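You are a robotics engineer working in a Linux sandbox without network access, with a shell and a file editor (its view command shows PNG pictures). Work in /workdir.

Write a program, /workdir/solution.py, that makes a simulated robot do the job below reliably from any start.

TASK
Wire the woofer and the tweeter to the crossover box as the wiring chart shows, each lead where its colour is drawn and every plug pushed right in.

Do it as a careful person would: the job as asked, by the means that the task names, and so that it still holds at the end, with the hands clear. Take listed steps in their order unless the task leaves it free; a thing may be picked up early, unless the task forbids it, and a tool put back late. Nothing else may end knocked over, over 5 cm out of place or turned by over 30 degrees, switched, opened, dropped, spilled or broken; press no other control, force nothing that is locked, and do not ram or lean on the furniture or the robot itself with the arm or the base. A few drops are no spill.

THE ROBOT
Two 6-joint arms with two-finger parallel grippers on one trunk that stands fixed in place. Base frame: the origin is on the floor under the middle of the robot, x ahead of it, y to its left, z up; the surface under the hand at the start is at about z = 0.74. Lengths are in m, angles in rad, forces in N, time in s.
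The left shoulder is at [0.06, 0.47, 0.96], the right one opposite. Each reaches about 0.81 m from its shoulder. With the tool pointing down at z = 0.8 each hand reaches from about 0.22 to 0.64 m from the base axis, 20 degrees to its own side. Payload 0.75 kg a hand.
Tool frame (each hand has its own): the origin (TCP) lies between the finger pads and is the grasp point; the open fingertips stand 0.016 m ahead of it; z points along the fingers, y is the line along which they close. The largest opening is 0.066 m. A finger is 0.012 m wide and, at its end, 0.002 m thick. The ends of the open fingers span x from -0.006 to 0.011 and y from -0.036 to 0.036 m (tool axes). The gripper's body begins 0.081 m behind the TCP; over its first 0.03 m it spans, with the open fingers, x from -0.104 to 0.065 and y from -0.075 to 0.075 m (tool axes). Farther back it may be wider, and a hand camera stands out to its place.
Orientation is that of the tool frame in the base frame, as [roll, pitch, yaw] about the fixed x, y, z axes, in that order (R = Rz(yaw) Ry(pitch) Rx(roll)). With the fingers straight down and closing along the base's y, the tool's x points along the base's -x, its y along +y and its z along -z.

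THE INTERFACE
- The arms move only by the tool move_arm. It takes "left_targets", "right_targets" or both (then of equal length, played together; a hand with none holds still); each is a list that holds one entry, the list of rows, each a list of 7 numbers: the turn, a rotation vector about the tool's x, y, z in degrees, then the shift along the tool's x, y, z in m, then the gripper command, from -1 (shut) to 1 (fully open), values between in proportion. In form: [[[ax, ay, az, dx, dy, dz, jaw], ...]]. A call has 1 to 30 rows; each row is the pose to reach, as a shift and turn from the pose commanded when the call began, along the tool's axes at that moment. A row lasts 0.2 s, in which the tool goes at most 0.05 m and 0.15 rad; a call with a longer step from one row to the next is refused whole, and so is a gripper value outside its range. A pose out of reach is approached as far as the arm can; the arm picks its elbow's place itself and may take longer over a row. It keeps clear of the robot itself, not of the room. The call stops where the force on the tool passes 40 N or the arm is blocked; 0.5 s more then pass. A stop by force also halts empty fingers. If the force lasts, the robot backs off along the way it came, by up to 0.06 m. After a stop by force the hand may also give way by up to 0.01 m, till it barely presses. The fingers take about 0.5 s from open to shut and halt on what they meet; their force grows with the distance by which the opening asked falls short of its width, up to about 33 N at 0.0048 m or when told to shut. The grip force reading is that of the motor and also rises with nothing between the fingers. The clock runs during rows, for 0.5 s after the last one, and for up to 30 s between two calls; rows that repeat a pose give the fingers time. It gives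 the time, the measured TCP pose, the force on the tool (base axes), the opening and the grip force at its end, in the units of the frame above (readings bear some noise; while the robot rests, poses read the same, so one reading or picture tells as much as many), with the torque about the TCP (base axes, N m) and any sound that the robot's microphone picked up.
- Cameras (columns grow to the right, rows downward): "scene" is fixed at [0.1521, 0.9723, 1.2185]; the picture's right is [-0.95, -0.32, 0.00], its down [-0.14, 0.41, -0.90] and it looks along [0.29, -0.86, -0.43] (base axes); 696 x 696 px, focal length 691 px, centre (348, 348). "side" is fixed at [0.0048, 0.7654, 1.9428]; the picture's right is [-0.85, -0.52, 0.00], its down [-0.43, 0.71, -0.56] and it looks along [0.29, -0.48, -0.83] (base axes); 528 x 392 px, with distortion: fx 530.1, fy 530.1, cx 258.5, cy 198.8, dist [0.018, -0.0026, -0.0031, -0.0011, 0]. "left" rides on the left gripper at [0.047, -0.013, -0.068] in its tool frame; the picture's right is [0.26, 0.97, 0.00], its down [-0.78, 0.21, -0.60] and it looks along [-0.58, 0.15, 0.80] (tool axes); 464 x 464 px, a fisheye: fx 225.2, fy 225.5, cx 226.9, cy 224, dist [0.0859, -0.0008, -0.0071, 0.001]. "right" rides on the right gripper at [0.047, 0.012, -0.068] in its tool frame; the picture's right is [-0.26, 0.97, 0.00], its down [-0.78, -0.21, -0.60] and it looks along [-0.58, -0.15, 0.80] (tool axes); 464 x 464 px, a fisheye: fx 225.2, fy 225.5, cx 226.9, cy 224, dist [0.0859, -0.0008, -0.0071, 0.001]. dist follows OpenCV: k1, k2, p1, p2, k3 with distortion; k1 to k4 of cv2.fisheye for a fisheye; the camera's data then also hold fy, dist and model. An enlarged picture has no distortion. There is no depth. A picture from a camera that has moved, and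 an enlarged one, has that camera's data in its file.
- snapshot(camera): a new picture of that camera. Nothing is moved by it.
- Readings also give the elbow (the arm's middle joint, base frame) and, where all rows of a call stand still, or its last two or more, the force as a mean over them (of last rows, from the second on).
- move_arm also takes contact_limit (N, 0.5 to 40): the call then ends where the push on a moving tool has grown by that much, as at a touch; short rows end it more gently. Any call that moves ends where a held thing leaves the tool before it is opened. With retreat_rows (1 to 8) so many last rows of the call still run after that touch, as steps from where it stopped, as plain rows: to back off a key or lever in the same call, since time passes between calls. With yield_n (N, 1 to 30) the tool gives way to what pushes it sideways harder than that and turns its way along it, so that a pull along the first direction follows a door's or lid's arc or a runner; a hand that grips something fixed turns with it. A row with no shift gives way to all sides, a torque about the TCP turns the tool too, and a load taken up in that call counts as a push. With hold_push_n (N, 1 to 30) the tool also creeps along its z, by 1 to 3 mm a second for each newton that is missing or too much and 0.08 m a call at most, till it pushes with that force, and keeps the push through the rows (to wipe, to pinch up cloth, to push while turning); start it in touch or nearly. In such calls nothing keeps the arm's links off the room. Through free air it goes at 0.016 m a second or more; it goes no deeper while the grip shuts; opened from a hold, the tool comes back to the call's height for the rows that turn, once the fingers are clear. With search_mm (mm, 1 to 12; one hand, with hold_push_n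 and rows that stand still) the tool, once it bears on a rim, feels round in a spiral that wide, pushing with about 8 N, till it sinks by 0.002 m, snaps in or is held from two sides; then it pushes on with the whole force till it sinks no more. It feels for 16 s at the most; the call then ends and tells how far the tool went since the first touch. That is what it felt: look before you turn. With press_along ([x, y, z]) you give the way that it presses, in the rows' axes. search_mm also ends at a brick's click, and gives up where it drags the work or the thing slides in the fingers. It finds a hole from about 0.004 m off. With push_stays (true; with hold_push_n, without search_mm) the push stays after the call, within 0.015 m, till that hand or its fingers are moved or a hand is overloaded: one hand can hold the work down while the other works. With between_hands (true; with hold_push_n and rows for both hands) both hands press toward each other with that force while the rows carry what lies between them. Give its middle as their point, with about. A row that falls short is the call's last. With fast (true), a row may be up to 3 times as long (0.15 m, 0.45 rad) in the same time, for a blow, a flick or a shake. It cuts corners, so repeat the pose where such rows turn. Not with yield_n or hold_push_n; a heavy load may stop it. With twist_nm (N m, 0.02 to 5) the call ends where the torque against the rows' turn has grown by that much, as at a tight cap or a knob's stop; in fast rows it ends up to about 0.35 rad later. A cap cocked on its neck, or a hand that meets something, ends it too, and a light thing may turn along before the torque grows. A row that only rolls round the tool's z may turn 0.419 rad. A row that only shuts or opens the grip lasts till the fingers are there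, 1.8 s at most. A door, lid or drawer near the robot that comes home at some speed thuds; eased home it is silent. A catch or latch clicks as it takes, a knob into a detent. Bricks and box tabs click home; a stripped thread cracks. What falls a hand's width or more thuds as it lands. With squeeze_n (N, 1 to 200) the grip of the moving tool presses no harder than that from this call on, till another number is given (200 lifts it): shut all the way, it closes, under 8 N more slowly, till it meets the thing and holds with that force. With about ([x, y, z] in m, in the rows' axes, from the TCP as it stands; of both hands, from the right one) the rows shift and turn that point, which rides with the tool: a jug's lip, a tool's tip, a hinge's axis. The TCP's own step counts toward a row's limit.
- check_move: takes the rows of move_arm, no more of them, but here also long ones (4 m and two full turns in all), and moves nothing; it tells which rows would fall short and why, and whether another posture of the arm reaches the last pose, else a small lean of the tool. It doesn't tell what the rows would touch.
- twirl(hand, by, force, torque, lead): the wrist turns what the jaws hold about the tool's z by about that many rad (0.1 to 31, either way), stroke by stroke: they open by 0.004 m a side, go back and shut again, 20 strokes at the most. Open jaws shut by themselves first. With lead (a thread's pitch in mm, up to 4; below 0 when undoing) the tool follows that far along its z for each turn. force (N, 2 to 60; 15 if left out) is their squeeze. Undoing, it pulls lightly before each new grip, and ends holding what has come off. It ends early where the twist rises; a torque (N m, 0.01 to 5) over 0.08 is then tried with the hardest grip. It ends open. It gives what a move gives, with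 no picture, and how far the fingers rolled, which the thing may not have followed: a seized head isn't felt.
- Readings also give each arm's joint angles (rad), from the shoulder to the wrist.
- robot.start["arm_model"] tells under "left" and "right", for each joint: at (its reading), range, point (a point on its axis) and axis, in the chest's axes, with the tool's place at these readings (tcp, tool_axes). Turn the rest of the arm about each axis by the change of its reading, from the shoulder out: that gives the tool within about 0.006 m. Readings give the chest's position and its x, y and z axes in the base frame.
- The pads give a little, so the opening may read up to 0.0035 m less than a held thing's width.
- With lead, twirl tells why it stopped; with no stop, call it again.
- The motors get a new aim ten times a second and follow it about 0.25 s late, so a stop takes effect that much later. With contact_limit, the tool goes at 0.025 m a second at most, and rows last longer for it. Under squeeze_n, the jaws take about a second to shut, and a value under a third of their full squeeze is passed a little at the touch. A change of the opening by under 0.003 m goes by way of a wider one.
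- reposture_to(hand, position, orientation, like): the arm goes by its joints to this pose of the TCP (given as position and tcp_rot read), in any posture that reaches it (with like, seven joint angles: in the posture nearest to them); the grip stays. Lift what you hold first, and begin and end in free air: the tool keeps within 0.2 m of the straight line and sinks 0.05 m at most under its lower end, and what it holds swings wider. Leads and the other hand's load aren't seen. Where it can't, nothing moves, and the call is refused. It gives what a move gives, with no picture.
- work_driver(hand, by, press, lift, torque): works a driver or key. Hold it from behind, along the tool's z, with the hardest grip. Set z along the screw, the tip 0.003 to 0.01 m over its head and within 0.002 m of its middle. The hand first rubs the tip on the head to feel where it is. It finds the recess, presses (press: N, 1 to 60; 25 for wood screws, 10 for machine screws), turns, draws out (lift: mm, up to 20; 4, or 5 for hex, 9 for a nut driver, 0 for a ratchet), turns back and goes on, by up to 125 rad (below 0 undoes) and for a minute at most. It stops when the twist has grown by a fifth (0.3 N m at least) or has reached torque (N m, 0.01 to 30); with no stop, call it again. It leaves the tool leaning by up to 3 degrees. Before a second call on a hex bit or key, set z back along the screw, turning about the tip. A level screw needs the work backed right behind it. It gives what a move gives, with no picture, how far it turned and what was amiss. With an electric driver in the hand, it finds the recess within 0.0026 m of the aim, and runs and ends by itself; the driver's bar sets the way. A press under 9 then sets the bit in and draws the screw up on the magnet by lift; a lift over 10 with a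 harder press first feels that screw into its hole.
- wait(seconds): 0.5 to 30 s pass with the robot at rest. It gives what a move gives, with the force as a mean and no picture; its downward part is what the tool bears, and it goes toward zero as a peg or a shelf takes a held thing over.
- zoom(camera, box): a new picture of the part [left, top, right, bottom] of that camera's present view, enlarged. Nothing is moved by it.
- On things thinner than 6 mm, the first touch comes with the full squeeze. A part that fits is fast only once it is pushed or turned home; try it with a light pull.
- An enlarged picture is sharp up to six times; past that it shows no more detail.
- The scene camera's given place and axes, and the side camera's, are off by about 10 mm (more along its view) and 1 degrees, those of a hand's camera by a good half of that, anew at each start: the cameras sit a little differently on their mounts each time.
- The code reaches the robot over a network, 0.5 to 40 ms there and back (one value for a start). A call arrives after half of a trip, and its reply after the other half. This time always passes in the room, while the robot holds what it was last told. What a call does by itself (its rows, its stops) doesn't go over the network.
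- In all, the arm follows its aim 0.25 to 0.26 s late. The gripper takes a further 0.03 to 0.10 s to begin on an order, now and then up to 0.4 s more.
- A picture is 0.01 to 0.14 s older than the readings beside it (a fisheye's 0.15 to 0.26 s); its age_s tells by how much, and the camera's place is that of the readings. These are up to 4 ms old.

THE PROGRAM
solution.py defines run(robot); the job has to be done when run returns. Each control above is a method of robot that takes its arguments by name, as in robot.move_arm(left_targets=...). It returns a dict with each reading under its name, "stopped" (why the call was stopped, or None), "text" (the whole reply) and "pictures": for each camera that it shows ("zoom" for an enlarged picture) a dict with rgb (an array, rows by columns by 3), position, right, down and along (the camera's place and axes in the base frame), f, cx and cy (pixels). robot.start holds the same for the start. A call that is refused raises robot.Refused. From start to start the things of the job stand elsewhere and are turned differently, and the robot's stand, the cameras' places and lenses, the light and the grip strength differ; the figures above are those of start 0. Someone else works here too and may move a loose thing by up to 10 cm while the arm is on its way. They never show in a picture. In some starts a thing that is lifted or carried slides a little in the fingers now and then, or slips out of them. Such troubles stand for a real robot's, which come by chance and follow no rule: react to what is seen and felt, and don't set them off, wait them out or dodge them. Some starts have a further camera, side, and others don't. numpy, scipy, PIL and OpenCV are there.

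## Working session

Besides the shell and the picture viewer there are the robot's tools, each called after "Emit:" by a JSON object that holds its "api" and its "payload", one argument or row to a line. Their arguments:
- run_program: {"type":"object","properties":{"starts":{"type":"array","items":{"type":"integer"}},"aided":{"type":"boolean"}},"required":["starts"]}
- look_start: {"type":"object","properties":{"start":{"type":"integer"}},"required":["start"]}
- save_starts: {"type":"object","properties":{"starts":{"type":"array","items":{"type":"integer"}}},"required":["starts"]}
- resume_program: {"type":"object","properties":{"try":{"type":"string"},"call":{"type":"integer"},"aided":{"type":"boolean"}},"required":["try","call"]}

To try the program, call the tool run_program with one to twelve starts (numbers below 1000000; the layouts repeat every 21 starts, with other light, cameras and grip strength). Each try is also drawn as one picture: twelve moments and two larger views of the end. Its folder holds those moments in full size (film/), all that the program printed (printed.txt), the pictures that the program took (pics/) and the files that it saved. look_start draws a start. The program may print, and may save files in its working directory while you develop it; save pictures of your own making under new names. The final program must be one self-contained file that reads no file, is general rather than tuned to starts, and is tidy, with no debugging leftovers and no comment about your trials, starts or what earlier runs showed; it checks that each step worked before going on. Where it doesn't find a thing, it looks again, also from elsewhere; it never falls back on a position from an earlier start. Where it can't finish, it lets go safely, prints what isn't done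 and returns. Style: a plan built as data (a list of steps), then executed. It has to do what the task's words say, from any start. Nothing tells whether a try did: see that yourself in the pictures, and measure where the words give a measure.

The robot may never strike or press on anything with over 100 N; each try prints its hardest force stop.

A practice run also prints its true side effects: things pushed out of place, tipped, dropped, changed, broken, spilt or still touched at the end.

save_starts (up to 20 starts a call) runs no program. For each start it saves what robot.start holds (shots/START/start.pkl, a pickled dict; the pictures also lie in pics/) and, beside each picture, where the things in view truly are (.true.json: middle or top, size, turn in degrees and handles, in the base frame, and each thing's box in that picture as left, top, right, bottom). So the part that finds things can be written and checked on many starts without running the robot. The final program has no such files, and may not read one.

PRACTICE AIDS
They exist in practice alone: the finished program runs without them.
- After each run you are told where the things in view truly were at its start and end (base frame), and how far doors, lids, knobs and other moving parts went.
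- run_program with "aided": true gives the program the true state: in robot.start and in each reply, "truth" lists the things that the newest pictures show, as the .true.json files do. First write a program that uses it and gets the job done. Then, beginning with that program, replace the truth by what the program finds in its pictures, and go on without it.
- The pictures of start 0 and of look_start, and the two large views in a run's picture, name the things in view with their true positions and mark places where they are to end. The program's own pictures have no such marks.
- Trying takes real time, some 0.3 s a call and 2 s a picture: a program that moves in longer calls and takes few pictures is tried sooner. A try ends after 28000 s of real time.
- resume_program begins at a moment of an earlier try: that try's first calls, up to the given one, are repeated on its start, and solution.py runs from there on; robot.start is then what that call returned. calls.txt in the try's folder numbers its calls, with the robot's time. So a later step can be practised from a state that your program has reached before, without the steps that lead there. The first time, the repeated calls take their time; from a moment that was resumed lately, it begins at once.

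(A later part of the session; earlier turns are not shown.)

```bash
cd /workdir/dev; sed -n 1,330p d_job.py
```

```text
# ---------------------------------------------------------------- the job

CLEAR = TABLE + 0.125
NAMES = [box + pole for box in ("woofer", "LOW", "HIGH", "tweeter") for pole in (" +", " -")]
HALF_FRONTS = (0.08, 0.066, 0.066, 0.08)
BOX_TOP = 0.05
LIKELY = 0.58
AIMS = MM * np.array([[0, 0.4], [0, 1.4], [0, 0.4], [0, 2.6], [-1.5, 0.4], [1.5, 0.4], [0, -1.4]])
PATIENCE = 3000


class Job:
    """What is known of the bench, and the things that the robot does there. Sockets count from 0 at the left."""

    def __init__(self, robot):
        self.robot = robot
        self.arms = [Arm(robot, "left"), Arm(robot, "right")]
        self.working = None
        self.hold = None
        self.pairs = []
        self.chart = None
        self.loose = {colour: [] for colour in COLOURS}  # (score, pose) of the plugs on the table, the surest first
        self.missed = []  # where a plug was thought to lie and did not
        self.gaps = {}  # for each socket with a plug in it, how much of the pin shows
        self.fumbles = Counter()
        self.grips_tried = Counter()
        self.presses = Counter()

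    # ------------------------------------------------------------ the bench as known

    @property
    def time(self):
        return max(arm.reply["t"] for arm in self.arms)

    def socket(self, index):
        return self.pairs[index // 2] @ pose((0, SOCKET_SIDE * (1 - 2 * (index % 2)), 0))

    def plugged(self, index):
        """The pose of the plug that sticks in a socket."""
        return self.socket(index) @ pose((-self.gaps[index], 0, 0)) @ SEATED

    def plugged_solids(self):
        return [apply(self.plugged(index), solid * [1.05, 1.3, 1.3]) for index in self.gaps for solid in PLUG_SOLIDS[:2]]

    def is_home(self, index):
        """Whether a plug is right in. One that has been pressed home again gets the benefit of the doubt."""
        return self.gaps.get(index, PIN) < (1.1 if self.presses[index] else 0.65) * MM

    def sticks_out(self, index):
        return index in self.gaps and not self.is_home(index)

    def open_sockets(self, colour):
        return [index for index in range(8) if self.chart[index] == colour and index not in self.gaps]

    def ends(self, colour):
        """The poses of a lead's plugs, as far as they are known."""
        return ([self.plugged(index) for index in self.gaps if self.chart[index] == colour]
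                + [plug for score, plug in self.loose[colour] if score >= LIKELY])

    def on_bench(self, points, margin=2 * MM):
        """Which points lie on the open table, at least so far before the boxes."""
        free = (np.abs(points[:, 1]) < 0.65) & (points[:, 0] > 0.15)
        for pair in self.pairs:
            local = apply(inv(pair), points)
            free &= (local[:, 0] < -margin) | (np.abs(local[:, 1]) > 0.11 + margin)
        return free & (points[:, 0] < max(pair[0, 3] for pair in self.pairs) + 0.06)

    def room(self, points):
        """The least distance from these points to the boxes."""
        gaps = []
        for pair, half in zip(self.pairs, HALF_FRONTS):
            x, y, z = apply(inv(pair), points).T
            gaps.append(np.max([-x, np.abs(y) - half, z - BOX_TOP], 0).min())
        return min(gaps)

    # ------------------------------------------------------------ choosing holds and places

    def socket_holds(self, index):
        """For each arm and pitch, the easiest way to push a plug into a socket; the easier ones of these."""
        holds = []
        for arm in self.arms:
            for pitch in np.array([16, 21, 26, 31, 37]) * DEG:
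                in_hand, choices = plug_in_hand(pitch), []
                for lean in np.array([0, 10, 20, 28]) * DEG * -arm.outward:
                    pushed = self.socket(index) @ pose((15 * MM, 0, 0), (lean, 0, 0)) @ SEATED @ inv(in_hand)
                    strain = max(arm.strain(shifted(pushed, by)) for by in ((0, 0, 0), (-0.03, 0, 0.075)))
                    choices.append(Hold(strain + 1.2 * pitch ** 2 + 2 * lean ** 2, arm, index, in_hand, lean))
                holds.append(easiest(choices))
        return [hold for hold in holds if hold.cost < easiest(holds).cost + 0.9]

    def best_hold(self, plug, holds, skews=(-24, -12, 12, 24)):
        """Of these holds, the easiest when the plug has first to be taken from where it lies."""
        others = [other for colour in COLOURS for other in self.ends(colour) if 1e-6 < apart(other, plug) < 0.1]
        fixed = [self.plugged(index) @ pose((x, 0, 0)) for index in self.gaps for x in (4 * MM, -14 * MM)
                 if apart(self.plugged(index), plug) < 0.15]
        ways = [(0, AJAR, 0), (0, 17 * MM, 0.25)] + [(skew * DEG, AJAR, (skew / 45) ** 2) for skew in skews]
        choices = []
        for hold in holds:
            for skew, opening, cost in ways:
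                choice = replace(hold, skew=skew, opening=opening)
                tool = choice.tool_at(plug)
                points = hand_points(tool, opening)
                choice.cost += cost + 2 * max(0, 1 - min(self.room(points), room_by_plugs(points, fixed)) / (4 * MM)) ** 2
                choice.cost += 0.3 * np.clip(1 - room_by_plugs(points, others) / (3 * MM), 0, 2) ** 2
                if not choices or choice.cost < easiest(choices).cost:
                    choice.cost += 0.7 * max(hold.arm.strain(drawn_up(tool, height)) for height in (0, 0.08)) ** 1.5
                    choices.append(choice)
        return easiest(choices)

    def moving_hold(self, plug, index):
        """A hold on the barrel, the sleeve, the pin or the cable by which to move a plug; each time another one."""
        holds = {}
        for back in np.array([2, 10, 20, -22, 34]) * MM:
            choices = [Hold(pitch ** 2, arm, index, plug_in_hand(pitch, back))
                       for arm in self.arms for pitch in np.array([3, 16, 26, 37]) * DEG]
            holds[back] = self.best_hold(plug, choices, skews=(-24, 24) * int(back == 2 * MM))
        back = min(holds, key=lambda back: holds[back].cost + 15 * abs(back) + 0.7 * self.grips_tried[index, back])
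        self.grips_tried[index, back] += 1
        return holds[back]

    def free_spot(self, hold):
        """A place before the boxes to lay the plug in the hand, clear of the other leads and handy for its socket."""
        colour, here = self.chart[hold.index], (hold.arm.tool @ hold.plug)[:3, 3]
        lines = [lead_line(*self.ends(other)) for other in COLOURS if other != colour and len(self.ends(other)) == 2]
        side = 1 if hold.index == self.chart.index(colour) else -1

        def awkwardness(spot):
            cost = 2 * np.linalg.norm(spot[:2, 3] - here[:2]) + 2 * apart(spot, self.socket(hold.index))
            cost += sum(0.6 * np.exp(-(np.linalg.norm(line - spot[:2, 3], axis=1).min() / 0.025) ** 2) for line in lines)
            for twin in self.ends(colour):
                cost += 30 * (max(0, apart(spot, twin) - 0.25) + max(0, 0.04 - side * (spot[1, 3] - twin[1, 3])))
            return cost + hold.arm.strain(shifted(spot @ inv(hold.taken), (0, 0, 0.06)))

        places = grid(self.socket(hold.index)[0, 3] + np.arange(-8, 0) * 0.022, here[1] + span(0.18, 0.03), [TABLE + HALF_WIDTH])
        places = places[self.on_bench(places, 0.065) & ~self.on_bench(places, 0.125)]
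        spots = sorted((level(place, yaw) for place in places for yaw in span(20 * DEG, 20 * DEG)), key=awkwardness)[:40]
        if not spots:
            return lying(hold.arm.tool @ hold.taken)
        holds = self.socket_holds(hold.index)
        return min(spots, key=lambda spot: awkwardness(spot) + self.best_hold(spot, holds, skews=()).cost)

    # ------------------------------------------------------------ getting about

    def park(self, arm):
        arm.travel(hand_pose((0.32, 0.44 * arm.outward, 0.97), pitch=10 * DEG), CLEAR + 0.03, FULL_OPENING)

    def use(self, arm):
        """Makes room for this arm."""
        if self.working not in (None, arm):
            self.park(self.working)
        self.working = arm
        return arm

    def clear_hands(self):
        if self.working:
            self.park(self.working)
        self.working = None

    def let_go(self):
        """After a trouble: leaves the plug in its socket or lays it down, and lifts the open hand."""
        arm, hold = self.working, self.hold
        if arm is None:
            return
        try:
            if hold:
                arm.grip(0)
                if arm.opening > 2 * MM and not (hold.index in self.gaps and self.tip()[0] > 7 * MM):
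                    self.gaps.pop(hold.index, None)
                    self.lay_down()
        finally:
            self.hold = None
            arm.grip(max(AJAR, arm.opening))
            arm.go(shifted(arm.tool, (-0.008, 0, max(0.01, CLEAR - arm.tool[2, 3]))), pace=0.02)

    # ------------------------------------------------------------ looking round

    def calibrate_cameras(self):
        for arm in self.arms:
            self.park(arm)
            for turn in (25, -50, 0):
                picture = self.robot.snapshot(camera=arm.side)["pictures"][arm.side]
                mount = calibrate_mount(picture, arm.mount, arm.opening)
                if mount is not None:
                    arm.mount = mount
                    break
                arm.go(arm.tool @ pose(turn=(0, 0, turn * DEG)))
            else:
                raise Trouble(f"the {arm.side} camera does not show its fingers")

    def find_boxes(self):
        sightings = []
        for x, places in ((0.36, (0.29, 0.07)), (0.33, (0.4, 0.17))):
            for arm in self.arms:
                for y in np.multiply(places, arm.outward):
                    self.use(arm).travel(hand_pose((x, y, 0.88), pitch=42 * DEG), CLEAR, FULL_OPENING)
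                    for side in (0.075, -0.075):
                        view = arm.look(np.array([0.52, y + side, TABLE + SOCKET_HEIGHT]), 0.26)
                        sightings += [Sighting(arm, fit) for fit in find_pairs(view)]
            if len(group_sightings(sightings)) == 4:
                break
        else:
            raise Trouble("the four pairs of sockets are not all in sight")
        self.pairs = calibrate(self.arms, sightings)
        for arm in self.arms[::-1]:
            for pair in self.pairs[::-arm.outward]:
                spot = pair @ hand_pose((-0.085, 0, 0.05), pitch=22 * DEG)
                if arm.strain(spot) < 1:
                    self.use(arm).travel(spot, CLEAR)
                    sightings += [Sighting(arm, fit) for fit in find_pairs(arm.look(pair[:3, 3] - (0, 0, 0.01), 0.14))]
        self.pairs = calibrate(self.arms, sightings)
        note("pairs", pairs=self.pairs, n=len(sightings), offsets=[a.offsets for a in self.arms])  #DEV
        if len(self.pairs) != 4 or abs(apart(*self.pairs[1:3]) - 0.128) > 0.012:
            raise Trouble("the sockets seen are not those of a crossover between two speakers")

    def read_wiring(self):
        crossover = upright((self.pairs[1] + self.pairs[2]) / 2)
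        for arm in sorted(self.arms, key=lambda arm: -arm.outward * crossover[1, 3]):
            for back, yaw in ((0.14, 0), (0.2, 8), (0.2, -8)):
                spot = crossover @ hand_pose((-back, -0.02 * arm.outward, 0.14), (yaw - 5 * arm.outward) * DEG, 35 * DEG)
                self.use(arm).travel(spot, CLEAR, FULL_OPENING)
                self.chart = read_chart(arm.look(apply(crossover, (0.25, 0, 0.13)), 0.48), crossover)
                if self.chart:
                    return
        raise Trouble("the wiring chart could not be read")

    def doubt(self, colour, plug):
        """What speaks against a plug there: it was missed there before, or is far from the boxes or from its lead."""
        aside = not self.pairs[3][1, 3] - 0.15 < plug[1, 3] < self.pairs[0][1, 3] + 0.15
        too_far = any(apart(plug, self.plugged(index)) > CABLE_LENGTH + 0.06 for index in self.gaps if self.chart[index] == colour)
        return 0.1 * sum(apart(plug, spot) < 0.02 for spot in self.missed) + 0.2 * aside + too_far

    def note_plugs(self, view, colours):
        """Adds what a view shows to the loose plugs."""
        view.hidden += hull_mask(view, self.plugged_solids(), 1)
        found = find_plugs(view, colours, self.on_bench)
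        note("plugs", found=[(c, s, f.pose, f.share) for c, s, f in found], fits=[(f.pose, f.points, f.good, f.seen) for _, _, f in found])  #DEV
        for colour in colours:
            fresh = [(score - self.doubt(colour, fit.pose), lying(fit.pose)) for seen, score, fit in found if seen == colour]
            kept = []
            for score, plug in sorted(fresh + self.loose[colour], key=lambda entry: -entry[0]):
                if score > 0.45 and all(np.linalg.norm(apply(inv(other), plug[:3, 3]) / (3, 1, 1)) > 0.011 for _, other in kept):
                    kept.append((score, plug))
            self.loose[colour] = kept[:len(self.open_sockets(colour))]

    def find_leads(self, colours=tuple(COLOURS), near=0.5):
        """Looks the table over, beginning near that y, till the loose plugs of these colours are found."""

        def lacking(sure):
            return [c for c in colours if sum(score > sure for score, _ in self.loose[c]) < len(self.open_sockets(c))]

        self.loose.update({colour: [] for colour in colours})
        for x, pitch, places in ((0.31, 12, (0.06, 0.24, 0.42)), (0.38, 20, (0.0, 0.15, 0.33)), (0.27, 2, (0.13, 0.33, 0.53))):
            for y in sorted(set(places) | set(np.negative(places)), key=lambda y: abs(y - near)):
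                arm = self.use(self.arms[int(y < 0)])
                arm.travel(hand_pose((x, y, 0.92), pitch=pitch * DEG), CLEAR, FULL_OPENING)
                self.note_plugs(arm.look(), lacking(0.8))
                if not lacking(0.65):
                    break
            note("loose", loose=self.loose)  #DEV
            if not lacking(LIKELY):
                return
        if lacking(0):
            raise Trouble(f"not all {' and '.join(lacking(0))} plugs are in sight")

    def plug_for(self, index):
        """Where the plug for a socket lies: of a lead's two, the left one goes to the left socket."""
        colour = self.chart[index]
        if len(self.loose[colour]) < len(self.open_sockets(colour)):
            self.find_leads([colour], self.socket(index)[1, 3])
        return sorted((plug for _, plug in self.loose[colour]), key=lambda T: -T[1, 3])[self.open_sockets(colour).index(index)]

    def sight_pair(self, arm, index):
        """Finds the pair with this socket again, from farther off if need be, and goes with it if it has moved."""
        for reach, size in ((8 * MM, 0.125), (45 * MM, 0.22), (0.11, 0.36), (8 * MM, 0.14)):
            pair = self.pairs[index // 2]
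            view = arm.look(apply(pair, (-0.008, 0, -0.008)), size)
            fingers = view.hidden
            in_hand = [apply(arm.tool @ self.hold.plug, solid) for solid in PLUG_SOLIDS] if self.hold else []
            view.hidden = fingers + hull_mask(view, self.plugged_solids() + in_hand, 2)
            steps = span(reach, 1.5 * MM if reach < 0.02 else 2.5 * MM)
            moves = grid(steps, steps, span(2 * MM * (reach < 0.02), 2 * MM), span(8 * DEG * (reach > 0.02), 4 * DEG))
            poses = [pair @ level(move[:3], move[3]) for move in moves]
            scores = np.concatenate([pair_scores(view, part) for part in np.array_split(poses, len(poses) // 2000 + 1)])
            fit = fit_pair(view, poses[np.argmax(scores)], [5 * MM, 5 * MM, 2 * MM, 0.5 * DEG, 0.5 * DEG, 2 * DEG])
            note("fit", what="pair", fits=[(fit.pose, fit.points, fit.good, fit.seen)], change=np.r_[(inv(pair) @ fit.pose)[:3, 3], turn_of(inv(pair) @ fit.pose)], share=fit.share, cov=fit.covariance, score=scores.max(), pose=fit.pose, index=index)  #DEV
            view.hidden = fingers
            plain = fit.share > 0.6 and fit.good.sum() >= (45 if fit.share < 0.85 or reach > 0.02 else 22)
            as_known = fit.share > 0.4 and fit.good.sum() >= 22 and scores.max() > 0.35 and apart(pair, fit.pose) < 2 * MM
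            if not plain and not as_known:
                arm.go(shifted(arm.tool, (-0.015, 0, 0) if self.hold else (0, 0, 0.02)))
                continue
            moved = upright(fit.pose) @ inv(upright(pair))
            if index // 2 in (1, 2):
                self.pairs[3 - index // 2] = moved @ self.pairs[3 - index // 2]
            self.pairs[index // 2] = fit.pose
            if apart(pair, fit.pose) < 0.02:
                return view
            arm.travel(moved @ arm.tool, CLEAR)
        raise Trouble(f"the socket {NAMES[index]} is not in sight")

    def measure_gap(self, view, index):
        """Notes how much of the pin still shows at a socket, or that no plug is in it."""
        view.hidden += hull_mask(view, [apply(self.socket(index), ring(0, 12.5))])
        fit = track_plug(view, self.chart[index], self.socket(index) @ SEATED, grid(np.arange(-14, 2) * MM, [0], [0]),
                         [(0, 0, 0)], [10 * MM, 0.4 * MM, 0.4 * MM, 10 * DEG, 1.5 * DEG, 1.5 * DEG], pin=False)
        note("fit", what="gap", fits=[(fit.pose, fit.points, fit.good, fit.seen)], change=fit.change, share=fit.share, index=index)  #DEV
        if fit.share > 0.55:
            self.gaps[index] = max(0, -fit.change[0])
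        elif fit.share < 0.3:
            self.gaps.pop(index, None)

    def inspect(self, *indices):
        """Looks at sockets of one pair from above."""
        hold = easiest(self.socket_holds(indices[0]))
        spot = self.socket(indices[0]) @ pose(turn=(hold.lean, 0, 0)) @ SEATED @ inv(hold.plug)
        aside = np.mean([self.socket(index)[:3, 3] for index in indices], 0) - self.socket(indices[0])[:3, 3]
        self.use(hold.arm).travel(shifted(spot, aside + (-0.006, 0, 0.07)), CLEAR, FULL_OPENING)
        view = self.sight_pair(hold.arm, indices[0])
        for index in indices:
            self.measure_gap(view, index)

    # ------------------------------------------------------------ taking a plug

    def come_over(self, index):
        """Brings a hand over the plug for a socket, and gives the plug's pose as seen from there."""
        colour, holds = self.chart[index], self.socket_holds(index)
        for _ in range(4):
            plug = self.plug_for(index)
```

```bash
cd /workdir/dev; sed -n 330,620p d_job.py; cat z_dev.py
```

```text
            plug = self.plug_for(index)
            taker, facing = self.best_hold(plug, holds).arm, level(plug[:3, 3], np.clip(yaw_of(plug), -0.7, 0.7))
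            spots = [(arm, facing @ hand_pose((-0.08 * pitch, 0, 0.115), pitch=pitch), pitch)
                     for arm in self.arms for pitch in np.array([16, 26, 37]) * DEG]
            arm, spot, _ = min(spots, key=lambda s: s[0].strain(s[1]) + 0.7 * (s[0] is not taker) + s[2] ** 2)
            self.use(arm).travel(spot, CLEAR, FULL_OPENING)
            self.loose = {c: [(min(score, LIKELY), T) for score, T in found if apart(T, plug) > 0.05]
                          for c, found in self.loose.items()}
            self.note_plugs(arm.look(plug[:3, 3], 0.26), [c for c in COLOURS if self.open_sockets(c)])
            if all(apart(T, plug) > 0.03 for _, T in self.loose[colour]):
                self.missed.append(plug)
            elif len(self.loose[colour]) == len(self.open_sockets(colour)) and apart(self.plug_for(index), plug) < 0.03:
                return self.plug_for(index)
        raise Trouble(f"the {colour} plug could not be made out")

    def follow_plug(self, arm, colour, plug, reach):
        """The pose of a plug on the table, and its view from close by. It may lie tilted, or have been turned."""
        view = arm.look(plug[:3, 3], 0.075 + 2 * reach)
        fit = track_plug(view, colour, plug, grid(span(reach, MM), span(reach, MM), [0]),
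                         grid([0], [0], span(9 * DEG, 3 * DEG)), [reach, reach, 1.2 * MM, 3 * DEG, 1.5 * DEG, 6 * DEG])
        if fit.share < 0.75:
            wide = track_plug(view, colour, lying(plug), grid(span(12 * MM, 1.5 * MM), span(12 * MM, 1.5 * MM), [0, 4 * MM]),
                              grid([0], span(14 * DEG, 7 * DEG), span(30 * DEG, 5 * DEG)),
                              [12 * MM, 12 * MM, 3 * MM, 3 * DEG, 10 * DEG, 20 * DEG])
            fit = wide if wide.share > fit.share + 0.08 else fit
        note("fit", what="follow", fits=[(fit.pose, fit.points, fit.good, fit.seen)], share=fit.share, change=fit.change, pose=fit.pose, colour=colour)  #DEV
        if fit.share < 0.5:
            raise Trouble(f"the {colour} plug is not where it lay")
        return fit.pose, view

    def way_back(self, view, plug, index):
        """The shift that gets a plug out from under other leads, short of pulling on a finished one behind the fingers."""
        length = np.clip(plug[0, 3] - self.socket(index)[0, 3] + 0.21, 0, 0.048)
        pixels = view.project(apply(plug, grid(span(36 * MM, MM), [0], [4 * MM])))
        for colour in COLOURS:
            slack = CABLE_LENGTH - sum(apart(plug, end @ pose((-0.025, 0, 0))) for end in self.ends(colour))
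            shows = np.nan_to_num(sample(view.tint(colour) * (view.hidden < 0.5), pixels))
            if not self.open_sockets(colour) and slack > 0 and shows[:36].max() >= max(0.5, shows[36:].max()):
                length = min(length, max(0, slack - 0.03) / 1.6)
        return -length * (plug[:3, 0] if plug[0, 0] > 0.5 else np.eye(3)[0])

    def grasp(self, plug, hold):
        """Takes a plug off the table. The fingers come down shut, so that no other lead gets between them."""
        arm, colour = self.use(hold.arm), self.chart[hold.index]
        note("hold", index=hold.index, cost=hold.cost, side=hold.arm.side, plug=hold.plug, lean=hold.lean, skew=hold.skew, opening=hold.opening, at=plug)  #DEV
        if hold.cost > 4:
            raise Trouble(f"no hand can take the {colour} plug as it lies")
        arm.travel(drawn_up(hold.tool_at(plug), 0.07), CLEAR, 2 * MM)
        arm.go(drawn_up(hold.tool_at(plug), 0.019), pace=0.015, rest=1)
        arm.grip(hold.opening)
        seen, view = self.follow_plug(arm, colour, plug, 8 * MM)
        arm.go(drawn_up(hold.tool_at(lying(seen)), 0.014), rest=2 * (hold.opening < AJAR))
        for _ in range(4):
            tool = hold.tool_at(lying(seen))
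            if abs(yaw_of(inv(plug) @ seen)) > 12 * DEG and self.room(hand_points(tool, hold.opening)) < 0:
                raise Trouble(f"the {colour} plug has been turned")
            arm.go(tool, pace=0.007)
            seen, view = self.follow_plug(arm, colour, seen, 4 * MM)
            miss = (inv(lying(seen)) @ arm.tool @ hold.taken)[:3, 3]
            if np.all(np.abs(miss) < MM * np.array([2.5, 2.5, 1.8])):
                break
        if np.abs(miss).max() > 5 * MM:
            raise Trouble(f"the fingers do not get round the {colour} plug")
        self.hold, hold.plug = hold, squared_up(inv(arm.tool) @ seen)
        arm.grip(0)
        if arm.opening < 2 * MM:
            raise Trouble(f"the fingers have missed the {colour} plug")
        self.loose[colour] = [entry for entry in self.loose[colour] if entry[1] is not plug]
        back = self.way_back(view, lying(seen), hold.index)
        note("back", back=back)  #DEV
        arm.go(*(shifted(arm.tool, share * back + (0, 0, up)) for share, up in ((0.12, 0.004), (0.85, 0.008), (1, 0.045))), pace=0.012)

    def lay_down(self):
        """Lays the plug in the hand at a free place."""
        hold, arm, colour = self.hold, self.hold.arm, self.chart[self.hold.index]
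        if self.tip()[0] > -0.03:
            arm.go(arm.tool @ pose(-0.035 * hold.plug[:3, 0]), pace=0.012, rest=0)
        spot = self.free_spot(hold)
        note("lay", spot=spot, at=arm.tool @ hold.plug)  #DEV
        arm.travel(shifted(spot @ inv(hold.taken), (0, 0, 0.03)), TABLE + 0.085)
        arm.go(shifted(spot @ inv(hold.taken), (0, 0, 2 * MM)), pace=0.008, rest=0)
        self.hold = None
        self.loose[colour] = (self.loose[colour] + [(LIKELY, spot)])[:len(self.open_sockets(colour))]
        arm.grip(AJAR)
        arm.go(drawn_up(arm.tool, 0.05), pace=0.015, rest=0)

    def check_hold(self):
        """Sees that the plug is in the hand, and how it sits there."""
        arm, colour = self.hold.arm, self.chart[self.hold.index]
        if not 9 * MM < arm.opening < 14.5 * MM:
            raise Trouble(f"the fingers are {arm.opening / MM:.0f} mm apart, which is not the width of a plug")
        guess = arm.tool @ squared_up(self.hold.plug)
        view = arm.look(apply(guess, (3 * MM, 0, 0)), 0.07)
        fit = fit_plug(view, colour, guess, [1.5 * MM, 0.3 * MM, 0.7 * MM, 2 * DEG, 1.5 * DEG, 0.7 * DEG])
        if fit.share < 0.75 or abs(fit.change[4]) > 2.5 * DEG:
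            fit = track_plug(view, colour, guess, grid(span(8 * MM, MM), [0], span(3 * MM, MM)),
                             grid([0], span(25 * DEG, 5 * DEG), [0]), [4 * MM, 0.3 * MM, 1.5 * MM, 2 * DEG, 8 * DEG, 0.7 * DEG])
        note("fit", what="hold", fits=[(fit.pose, fit.points, fit.good, fit.seen)], held=inv(arm.tool) @ fit.pose, share=fit.share, cov=fit.covariance, change=fit.change, pose=fit.pose, colour=colour)  #DEV
        if fit.share < 0.5:
            raise Trouble(f"the {colour} plug does not show between the fingers as it should")
        self.hold.plug = inv(arm.tool) @ fit.pose

    def take(self, index):
        """Takes the plug for a socket. One that lies badly, or has just been fumbled, is first moved to a better place."""
        plug, holds = self.come_over(index), self.socket_holds(index)
        self.fumbles[index] += 1
        for moves in range(2):
            fumbled = moves == 0 and self.fumbles[index] % 2 == 0
            if fumbled or self.best_hold(plug, holds).cost > easiest(holds).cost + 1.5 + moves:
                self.grasp(plug, self.moving_hold(plug, index))
                self.lay_down()
                plug = self.come_over(index)
        self.grasp(plug, self.best_hold(plug, holds))
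        self.check_hold()
        if abs((inv(self.hold.taken) @ self.hold.plug)[0, 3]) > 7 * MM:
            raise Trouble(f"the fingers hold the {self.chart[index]} plug too near an end")
        self.fumbles[index] = 0

    # ------------------------------------------------------------ plugging in

    def tool_for(self, *tip):
        """The tool's pose that has the pin along the socket's axis, with its tip there in the socket's frame."""
        return self.socket(self.hold.index) @ pose(tip - TIP, (self.hold.lean, 0, 0)) @ inv(self.hold.plug)

    def tip(self):
        return apply(inv(self.socket(self.hold.index)) @ self.hold.arm.tool @ self.hold.plug, TIP)

    def finger_room(self, tool):
        return self.room(hand_points(tool, 2 * HALF_WIDTH))

    def run_up(self, depths, aim):
        """Steps along the axis through free air; gives the force that the joints' friction shows meanwhile."""
        arm, forces = self.hold.arm, []
        for depth in depths:
            arm.go(self.tool_for(depth, *aim), pace=0.006, gain=0.7)
            note("step", what="run", tip=self.tip(), force=arm.force)  #DEV
            forces.append(arm.force)
        return np.mean(forces[-3:], 0)

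    def push(self, aim, drag):
        """Pushes the plug in step by step till it has snapped home, giving way sideways once the pin is in.

        Gives how much of the pin is thought to show then, or None if the pin has met the socket's rim.
        """
        arm, sag, axes = self.hold.arm, self.hold.arm.sag, self.socket(self.hold.index)[:3, :3]
        tip, load, owed, since_snap = self.tip(), np.zeros(3), 0, 0
        try:
            for _ in range(30):
                across = aim if tip[0] < 4 * MM else tip[1:] + np.clip(load[1:] * (0.4, 0.15), -1.2, 1.2) * MM
                arm.go(self.tool_for(tip[0] + 2.5 * MM, *across), pace=0.006, gain=0.8, free=False)
                gained, tip = self.tip()[0] - tip[0], self.tip()
                load = axes.T @ (arm.force - drag)
                owed += 2.5 * MM - gained
                since_snap += since_snap > 0 or "snap" in (arm.reply.get("heard") or "")
                note("step", what="push", tip=tip, force=load, owed=owed)  #DEV
                if since_snap > 3 or (since_snap > 1 and load[0] < -12):
                    break
                if since_snap == 0 and tip[0] < 7 * MM and owed > (5.5 if tip[0] < 3.2 * MM else 10) * MM:
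                    return None
                too_hard = load[0] < -26 or (tip[0] > PIN and np.linalg.norm(arm.force) > 30)
                if too_hard or (since_snap == 0 and tip[0] > PIN + 7 * MM) or self.finger_room(arm.tool) < 0:
                    break
            return 0 if since_snap else max(2 * MM, PIN - tip[0])
        finally:
            arm.relax(sag)

    def put_in(self):
        arm, index = self.hold.arm, self.hold.index
        arm.travel(self.tool_for(-0.035, 0, 0.075), CLEAR, rest=0)
        for aim in AIMS:
            arm.go(self.tool_for(-0.022, 0, 0.075), self.tool_for(0.002, 0, 0.075))
            self.sight_pair(arm, index)
            arm.go(self.tool_for(-0.024, 0, 0.065), self.tool_for(-0.03, *aim), self.tool_for(-0.02, *aim), pace=0.02)
            self.check_hold()
            half_in = self.tool_for(PIN / 2, 0, 0)
            if self.finger_room(half_in) < 2 * MM or arm.strain(half_in) > self.hold.cost + 1:
                raise Trouble(f"the {self.chart[index]} plug has slid too far in the fingers")
            drag = self.run_up(MM * np.array([-14, -9, -5, -2]), aim)
            self.gaps[index] = PIN / 2
            gap = self.push(aim, drag)
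            if gap is not None:
                return self.leave(gap)
            arm.go(self.tool_for(-0.02, *self.tip()[1:]), pace=0.008, rest=0)
            del self.gaps[index]
        raise Trouble(f"the {self.chart[index]} plug does not find the socket {NAMES[index]}")

    def leave(self, gap):
        """Lets go of a plug in its socket, and looks how far it is in."""
        arm, index = self.hold.arm, self.hold.index
        self.hold, self.gaps[index] = None, gap
        arm.grip(AJAR)
        arm.go(shifted(arm.tool, (-0.004, 0, 0.025)), pace=0.015, rest=0)
        arm.go(shifted(arm.tool, (-0.002, 0, 0.035)), opening=FULL_OPENING, rest=3)
        self.measure_gap(self.sight_pair(arm, index), index)

    def take_in_socket(self, index):
        """Takes hold of a plug that sticks in its socket; gives the force that the joints' friction shows."""
        hold, depth = easiest(self.socket_holds(index)), PIN - self.gaps[index]
        arm, self.hold = self.use(hold.arm), hold
        arm.travel(self.tool_for(depth - 0.012, 0, 0.03), CLEAR - 0.02, AJAR, rest=1)
        arm.go(self.tool_for(depth - 0.012, 0, 0), pace=0.01, rest=0)
        drag = self.run_up(depth + MM * np.array([-7, -3, 0]), (0, 0))
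        hold.plug = hold.plug @ pose((depth - self.tip()[0], 0, 0))
        arm.grip(0)
        return drag

    def press_home(self, index):
        self.presses[index] += 1
        gap = self.push((0, 0), self.take_in_socket(index))
        self.leave(self.gaps[index] if gap is None else gap)

    def pull_out(self, index):
        """Draws a plug that will not go right in out again, and lays it down."""
        self.presses[index] = 0
        self.take_in_socket(index)
        self.hold.arm.go(self.tool_for(-0.02, 0, 0), pace=0.004)
        self.check_hold()
        del self.gaps[index]
        self.lay_down()

    # ------------------------------------------------------------ the steps

    def connect(self, index):
        """Sees to it that the plug which the chart shows at a socket is right in."""
        if self.sticks_out(index):
            self.inspect(index)
        if self.gaps.get(index, 0) > 2 * MM and self.presses[index] >= 2:
            self.pull_out(index)
        if index not in self.gaps:
            self.take(index)
            self.put_in()
        for _ in range(2):
            if self.sticks_out(index):
                self.press_home(index)
        if not self.is_home(index):
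            raise Trouble(f"the {self.chart[index]} plug is not right in the socket {NAMES[index]}")

    def wiring_steps(self):
        lies = [self.plug_for(index) for index in range(8)]
        goals = [self.socket(index) @ SEATED for index in range(8)]
        return [Step(f"the {self.chart[index]} plug in {NAMES[index]}", self.connect, (index,))
                for index in wiring_order(self.chart, lies, goals)]


# ---------------------------------------------------------------- the plan

Step = namedtuple("Step", "name action arguments", defaults=[()])


def execute(job, plan, tries):
    """Runs the steps, each up to so many times; gives those that did not work."""
    failed = []
    for step in plan:
        for _ in range(tries if job.time < PATIENCE else 1):
            try:
                note("step", what="begin", name=step.name)  #DEV
                step.action(*step.arguments)
                break
            except (Trouble, job.robot.Refused) as trouble:
                print(f"{step.name}: {trouble}")
                note("trouble", text=f"{step.name}: {trouble}")  #DEV
                try:
                    job.let_go()
                except (Trouble, job.robot.Refused) as trouble:
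                    print(f"letting go: {trouble}")
                    note("trouble", text=f"letting go: {trouble}")  #DEV
        else:
            failed.append(step)
    return failed


def run(robot):
    job = Job(robot)
    survey = [Step("the hand cameras", job.calibrate_cameras), Step("the boxes", job.find_boxes),
              Step("the chart", job.read_wiring), Step("the leads", job.find_leads)]
    if not any(execute(job, [step], 3) for step in survey):
        wiring = job.wiring_steps()
        checks = [Step(f"a look at {NAMES[index][:-2]}", job.inspect, (index, index + 1)) for index in (6, 4, 2, 0)]
        for _ in range(3):
            execute(job, wiring, 4)
            execute(job, checks, 2)
            if all(map(job.is_home, range(8))) or job.time > PATIENCE:
                break
    execute(job, [Step("the hands clear", job.clear_hands)], 2)
    undone = [NAMES[index] for index in range(8) if not job.is_home(index)]
    print("Not done: the plugs for " + ", ".join(undone) if undone else "All eight plugs are right in.")

#DEV-BEGIN
import pickle, traceback, copy
np.set_printoptions(linewidth=200, suppress=True, precision=1)
LOG = []
LAST = {}


def note(kind, **what):
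    if "reply" in what:
        what["truth"] = what["reply"].get("truth")
        what["reply"] = {k: v for k, v in what["reply"].items() if k not in ("pictures", "truth", "arm_model")}
    if "view" in what:
        what.pop("view")
        what.update(pic=LAST["pic"], truth=LAST["truth"])
    LOG.append(dict(kind=kind, call=LAST.get("n", 0), **copy.deepcopy(what)))


class Spy:
    def __init__(self, robot):
        self.r, self.start, self.Refused = robot, robot.start, robot.Refused

    def __getattr__(self, name):
        def call(**kw):
            reply = getattr(self.r, name)(**kw)
            LAST["n"] = LAST.get("n", 0) + 1
            if reply.get("pictures"):
                pic = dict(list(reply["pictures"].values())[0])
                pic["rgb"] = cv2.imencode(".png", pic["rgb"])[1]
                LAST.update(pic=pic, truth=reply.get("truth"))
            return reply
        return call


_run = run


def run(robot):
    note("start", start={k: v for k, v in robot.start.items() if k != "pictures"}, lens={s: {k: v for k, v in robot.start["pictures"][s].items() if k != "rgb"} for s in ("left", "right")})
    try:
        _run(Spy(robot))
    except Exception:
        print(traceback.format_exc())
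    try:
        for cam in ("scene",):
            p = robot.snapshot(camera=cam)
            note("end", truth=p.get("truth"))
    except Exception:
        pass
    pickle.dump(LOG, open("log.pkl", "wb"))
#DEV-END
```

```bash
cd /workdir/dev; cat tools.py; echo ------; cat t27.py; echo ------; cat t28.py; echo ------; cat t29.py; echo -----; cat t16.py; echo ----; cat tl.py
```

```text
import sys, pickle, json, glob, os
sys.path.insert(0,'/workdir/dev')
from PIL import Image
import numpy as np, cv2
np.set_printoptions(linewidth=200,suppress=True,precision=2)
def loadpic(path):
    p=json.load(open(path+'.json')); p['rgb']=np.array(Image.open(path+'.png').convert('RGB')); return p
def given(p):
    T=np.eye(4); u,_,v=np.linalg.svd(np.array([p['right'],p['down'],p['along']],float).T); T[:3,:3]=u@v; T[:3,3]=p['position']; return T
def montage(ims,cols,size=464,out='/workdir/tmp/m.jpg'):
    o=[]
    for im in ims:
        im=np.clip(im,0,255).astype(np.uint8)
        if im.ndim==2: im=np.dstack([im]*3)
        h,w=im.shape[:2]; k=size/max(h,w)
        im=cv2.resize(im,(int(w*k),int(h*k)),interpolation=cv2.INTER_AREA if k<1 else cv2.INTER_CUBIC)
        c=np.zeros((size,size,3),np.uint8); c[:im.shape[0],:im.shape[1]]=im; o.append(c)
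    while len(o)%cols: o.append(np.zeros_like(o[0]))
    Image.fromarray(np.vstack([np.hstack(o[i:i+cols]) for i in range(0,len(o),cols)])).save(out,quality=88)
def draw(view,fits=(),hidden=None,text='',gamma=0.8,k=1):
    im=(255*np.clip(view.rgb/255,0,1)**gamma).astype(np.uint8).copy()
    if k!=1: im=cv2.resize(im,None,fx=k,fy=k,interpolation=cv2.INTER_CUBIC)
    if hidden is not None:
        cv2.drawContours(im,[(c*k).astype(np.int32) for c in cv2.findContours((hidden>.5).astype(np.uint8),cv2.RETR_LIST,cv2.CHAIN_APPROX_NONE)[0]],-1,(255,0,255),1)
    for f in fits:
        q=view.project(f.points@f.pose[:3,:3].T+f.pose[:3,3])*k
        for p,g,s in zip(q,f.good,f.seen):
            if np.all(np.abs(p)<5000): cv2.circle(im,(int((p[0]-.5)*16),int((p[1]-.5)*16)),14,(0,255,0) if g else (255,128,0) if s else (0,200,255),-1,cv2.LINE_AA,4)
    for i,t in enumerate(text.split('\n')): cv2.putText(im,t,(3,13+14*i),0,0.42,(0,0,0),3); cv2.putText(im,t,(3,13+14*i),0,0.42,(255,255,0),1)
    return im
def loadlog(run):
    L=pickle.load(open(f'/workdir/runs/{run}/log.pkl','rb'))
    return L
def pic_of(e):
    p=dict(e['pic']); p['rgb']=cv2.imdecode(p['rgb'],1); return p
def ns(*parts):
    import types
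    m=types.ModuleType('ns_'+str(len(sys.modules))); sys.modules[m.__name__]=m; g=m.__dict__; g['note']=lambda *a,**k:None
    for p in parts: exec(compile(open('/workdir/dev/'+p).read(),p,'exec'),g)
    return {k:v for k,v in g.items() if k[:2]!='__'}
def plot(series,xl,yl,title='',size=300,lines=False):
    im=np.full((size,size,3),255,np.uint8)
    f=lambda x,y:(int((x-xl[0])/(xl[1]-xl[0])*size),int(size-(y-yl[0])/(yl[1]-yl[0])*size))
    cv2.line(im,f(0,yl[0]),f(0,yl[1]),(180,)*3); cv2.line(im,f(xl[0],0),f(xl[1],0),(180,)*3); cv2.rectangle(im,(0,0),(size-1,size-1),(0,0,0))
    cols=[(255,0,0),(0,0,255),(0,160,0),(200,120,0),(160,0,160),(0,160,160)]
    for k,(X,Y) in enumerate(series):
        P=[f(np.clip(x,*xl),np.clip(y,*yl)) for x,y in zip(X,Y)]
        for p in P: cv2.circle(im,p,2,cols[k%6],-1)
        if lines: cv2.polylines(im,[np.array(P)],False,cols[k%6])
    cv2.putText(im,title,(3,12),0,.4,(0,0,0)); return im
------
from tools import *
from types import SimpleNamespace as S
g=ns('a_vision.py','b_arm.py','c_bench.py','d_job.py'); globals().update(g)
L=loadlog('018_start49')
job=Job(S(start=pickle.load(open('/workdir/shots/0/start.pkl','rb')))); job.chart=('red','black','red','black','yellow','blue','blue','yellow')
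for e in L:
    if e['kind']=='pairs': job.pairs=e['pairs']
    if e['kind']=='hold': p=e['at']
job.gaps={i:0 for i in range(8) if i!=6}
for arm in job.arms:
    for pitch in (3,16,26,37):
        for skew in (0,-24,24):
            h=Hold(0,arm,6,plug_in_hand(pitch*DEG),skew=skew*DEG); tool=h.tool_at(p)
            print(arm.side,pitch,skew,round(job.room(hand_points(tool,AJAR)),3),[round(arm.strain(drawn_up(tool,z)),2) for z in (0,.08)],arm.posture(tool))
------
from tools import *
from types import SimpleNamespace as S
g=ns('a_vision.py','b_arm.py','c_bench.py','d_job.py'); globals().update(g)
L=loadlog(sys.argv[1]); call=int(sys.argv[2]); colour=sys.argv[3]
job=Job(S(start=pickle.load(open('/workdir/shots/0/start.pkl','rb'))))
for e in L:
    if e['kind']=='pairs': job.pairs=e['pairs']
    if e['kind']=='look' and e['call']==call: lk=e
v=View(pic_of(lk),lk['tool']@lk['mount']); v.hidden+=hull_mask(v,finger_solids(lk['tool'],lk['opening']),1)
found=find_plugs(v,[colour],job.on_bench)
for c,s,f in found: print(c,round(s,2),round(f.share,2),f.pose[:3,3]*1000,round(yaw_of(f.pose)/DEG))
print([(t['centre'],t['yaw']+90) for t in lk['truth'] if t['name']==colour+' plug'])
montage([draw(v,k=1.5),draw(v,[f for _,_,f in found],k=1.5),np.clip(v.tint(colour)*(70 if colour=='black' else 255),0,255)],3,620)
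------
"""detection of loose plugs on logged views: t29.py GLOB colours"""
from tools import *
from types import SimpleNamespace as S
from multiprocessing import Pool
import time
cv2.setNumThreads(1)
g=ns(os.environ.get('VIS','a_vision.py'),'b_arm.py','c_bench.py','d_job.py'); globals().update(g)
colours=sys.argv[2].split(',')
def one(name):
    L=loadlog(name); out=[]
    job=Job(S(start=pickle.load(open('/workdir/shots/0/start.pkl','rb')))); job.chart=('red','black','red','black','yellow','blue','blue','yellow')
    for e in L:
        if e['kind']=='pairs': job.pairs=e['pairs']
        if e['kind']=='look': lk=e
        if e['kind']=='fit' and e['what']=='pair' and e['share']>.6: job.pairs[e['index']//2]=e['pose']
        if e['kind']=='fit' and e['what']=='gap' and e['share']>.55: job.gaps[e['index']]=0
        if e['kind']=='plugs':
            cs=[c for c in colours if job.open_sockets(c)]
            if not cs: continue
            v=View(pic_of(lk),lk['tool']@lk['mount']); v.hidden+=hull_mask(v,finger_solids(lk['tool'],lk['opening']),1); v.hidden+=hull_mask(v,job.plugged_solids(),1)
            t=time.time(); found=find_plugs(v,cs,job.on_bench); t=time.time()-t
            for c in cs:
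                T=[level(t_['centre'],(t_['yaw']+90)*DEG) for t_ in lk['truth'] if t_['name']==c+' plug' and t_['centre'][2]<0.756]
                F=[(s,f.pose) for cc,s,f in found if cc==c]
                for p in T:
                    px=v.project(apply(p,[[-.02,0,0],[0,0,0],[.03,0,0]])); d=np.linalg.norm(p[:3,3]-v.place[:3,3])
                    if np.all(sample(v.hidden,px)<.5) and d<0.26:
                        m=[s for s,q in F if apart(p,q)<0.017 and (abs(yaw_of(inv(p)@q))<.5 or abs(abs(yaw_of(inv(p)@q))-np.pi)<.5 and 0)]
                        out.append(('true',name,lk['call'],c,max(m,default=0),v.fisheye is None,t))
                for s,q in F:
                    if all(apart(p,q)>0.025 for p in T): out.append(('false',name,lk['call'],c,s,v.fisheye is None,job.doubt(c,q),q[:2,3].round(3)))
    return out
if __name__=='__main__':
    names=[os.path.basename(r) for r in sorted(glob.glob('/workdir/runs/'+sys.argv[1]+'_*'))]
    R=sum(Pool(2).map(one,names,1),[])
    for c in colours:
        for z in (True,False):
            T=np.array([r[4] for r in R if r[0]=='true' and r[3]==c and r[5]==z]); F=np.array([r[4]-r[6] for r in R if r[0]=='false' and r[3]==c and r[5]==z]+[0])
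            print(c,'zoom' if z else 'wide','true',len(T),np.percentile(T,[1,5,10,25,50]),'under .58:',(T<.58).sum(),'| false over .45/.5/.58:',(F>.45).sum(),(F>.5).sum(),(F>.58).sum(),round(F.max(),2))
    print('time',np.mean([r[6] for r in R if r[0]=='true']))
    print([(r[1][4:],r[2],r[3],round(r[4],2)) for r in R if r[0]=='true' and r[4]<.58 and r[5]])
    print([(r[1][4:],r[2],r[3],round(float(r[4]-r[6]),2),r[7].tolist()) for r in R if r[0]=='false' and r[4]-r[6]>.55])
-----
"""reach and order on the layouts"""
from lay import *
from types import SimpleNamespace as S
import time, types
m=types.ModuleType('sol'); sys.modules['sol']=m
m.note=lambda *a,**k:None
for p in ('a_vision.py','b_arm.py','c_bench.py','d_job.py'): exec(compile(open('/workdir/dev/'+p).read(),p,'exec'),m.__dict__)
globals().update({k:v for k,v in m.__dict__.items() if k[:2]!='__'})
for k in range(21):
    try: pairs,loose,leads,box,T=layout(k)
    except KeyError: continue
    job=Job(S(start=pickle.load(open(f'/workdir/shots/{k}/start.pkl','rb'))))
    job.pairs=pairs; job.chart=('red','black','red','black','yellow','blue','blue','yellow')
    job.loose={c:[(1,p@pose((-.015,0,0))) for p in v] for c,v in loose.items()}
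    if any(len(v)!=2 for v in loose.values()): print(k,'incomplete'); continue
    order=[s.arguments[0] for s in job.wiring_steps()]
    out=''; more=''
    for i in order:
        p=job.plug_for(i); holds=job.socket_holds(i); h=job.best_hold(p,holds)
        out+=f" {i}:{h.arm.side[0]}{np.arctan2(h.plug[2,0],-h.plug[0,0])/DEG:.0f}/{abs(h.lean)/DEG:.0f}/{h.skew/DEG:.0f}{"n" if h.opening<AJAR else ""}({h.cost:.1f}/{easiest(holds).cost:.1f})"
        if h.cost>easiest(holds).cost+1.5:
            t=time.time(); mh=job.moving_hold(p,i); mh.arm.read=mh.arm.posture(p@inv(mh.taken))
            job.loose[job.chart[i]]=[e for e in job.loose[job.chart[i]] if e[1] is not p]
            s=job.free_spot(mh); h=job.best_hold(s,holds)
            more+=f"\n      move {i} by {mh.arm.side} ({mh.cost:.1f}) {dict(job.grips_tried)} {p[:2,3]} {yaw_of(p)/DEG:.0f} -> {s[:2,3]} {yaw_of(s)/DEG:.0f} then {h.arm.side} {h.cost:.1f}  {time.time()-t:.1f}s"
        job.loose[job.chart[i]]=[e for e in job.loose[job.chart[i]] if e[1] is not p]
        job.gaps[i]=0
    print(k,out+more)
----
"""tl.py RUN [first last]: a timeline of a run"""
from tools import *
run=sys.argv[1]
if not os.path.exists('/workdir/runs/'+run): run=os.path.basename(sorted(glob.glob('/workdir/runs/'+run+'*'))[-1])
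L=loadlog(run)
a=int(sys.argv[2]) if len(sys.argv)>2 else 0; b=int(sys.argv[3]) if len(sys.argv)>3 else 10**6
full=len(sys.argv)>4
t=0; steps=[]
K=np.r_[[1000]*3,[57.3]*3]
def flush():
    global steps
    if steps:
        r=[e for e in steps if e['what']=='run']; p=[e for e in steps if e['what']=='push']
        if full:
            for e in steps: print('     ',e['call'],e['what'],(e['tip']*1000).round(1),e['force'].round(1),round(e.get('owed',0)*1000,1))
        elif p: print(f"    {steps[0]['call']}-{steps[-1]['call']} run->{(r[-1]['tip']*1000).round(1) if r else ''} push n={len(p)} end {(p[-1]['tip']*1000).round(1)} F {p[-1]['force'].round(0)} minFx {min(e['force'][0] for e in p):.0f} owed {p[-1]['owed']*1000:.1f}")
    steps=[]
for e in L:
    if e['kind']=='send': t=e['reply']['t']
    if not a<=e['call']<=b: continue
    k=e['kind']
    if k=='step' and e['what'] in('run','push'): steps.append(e); continue
    if k in('send','go','look'):
        if k=='send' and e['reply']['stopped']: flush(); print('   ',e['call'],'STOP',e['reply']['stopped'][:100])
        continue
    flush()
    if k=='step': print(e['call'],f't={t:.0f}',e['name'])
    elif k=='trouble': print('   ',e['call'],'TROUBLE',e['text'][:150])
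    elif k=='hold': print('   ',e['call'],'hold',e['side'],f"cost {e['cost']:.2f} lean {e['lean']*57.3:.0f} pitch {np.arctan2(e['plug'][2,0],-e['plug'][0,0])*57.3:.0f}",*([f"skew {e['skew']*57.3:.0f} op {e['opening']*1000:.0f} at",(e['at'][:2,3]*1000).round(),round(np.arctan2(e['at'][1,0],e['at'][0,0])*57.3)] if 'skew' in e else []))
    elif k=='fit' and (full or e['what'] in('gap',) or e['share']<0.7): print('   ',e['call'],e['what'],e.get('index',''),e.get('colour',''),f"{e['share']:.2f}",(e['change']*K).round(1))
    elif k=='lay': print('   ',e['call'],'lay',(e['at'][:3,3]*1000).round(),'->',(e['spot'][:2,3]*1000).round())
    elif k=='plugs' and full: print('   ',e['call'],'plugs',[(c,round(s,2),(T[:2,3]*1000).round(),round(np.arctan2(T[1,0],T[0,0])*57.3)) for c,s,T,_ in e['found']])
flush(); print('t',t)
```

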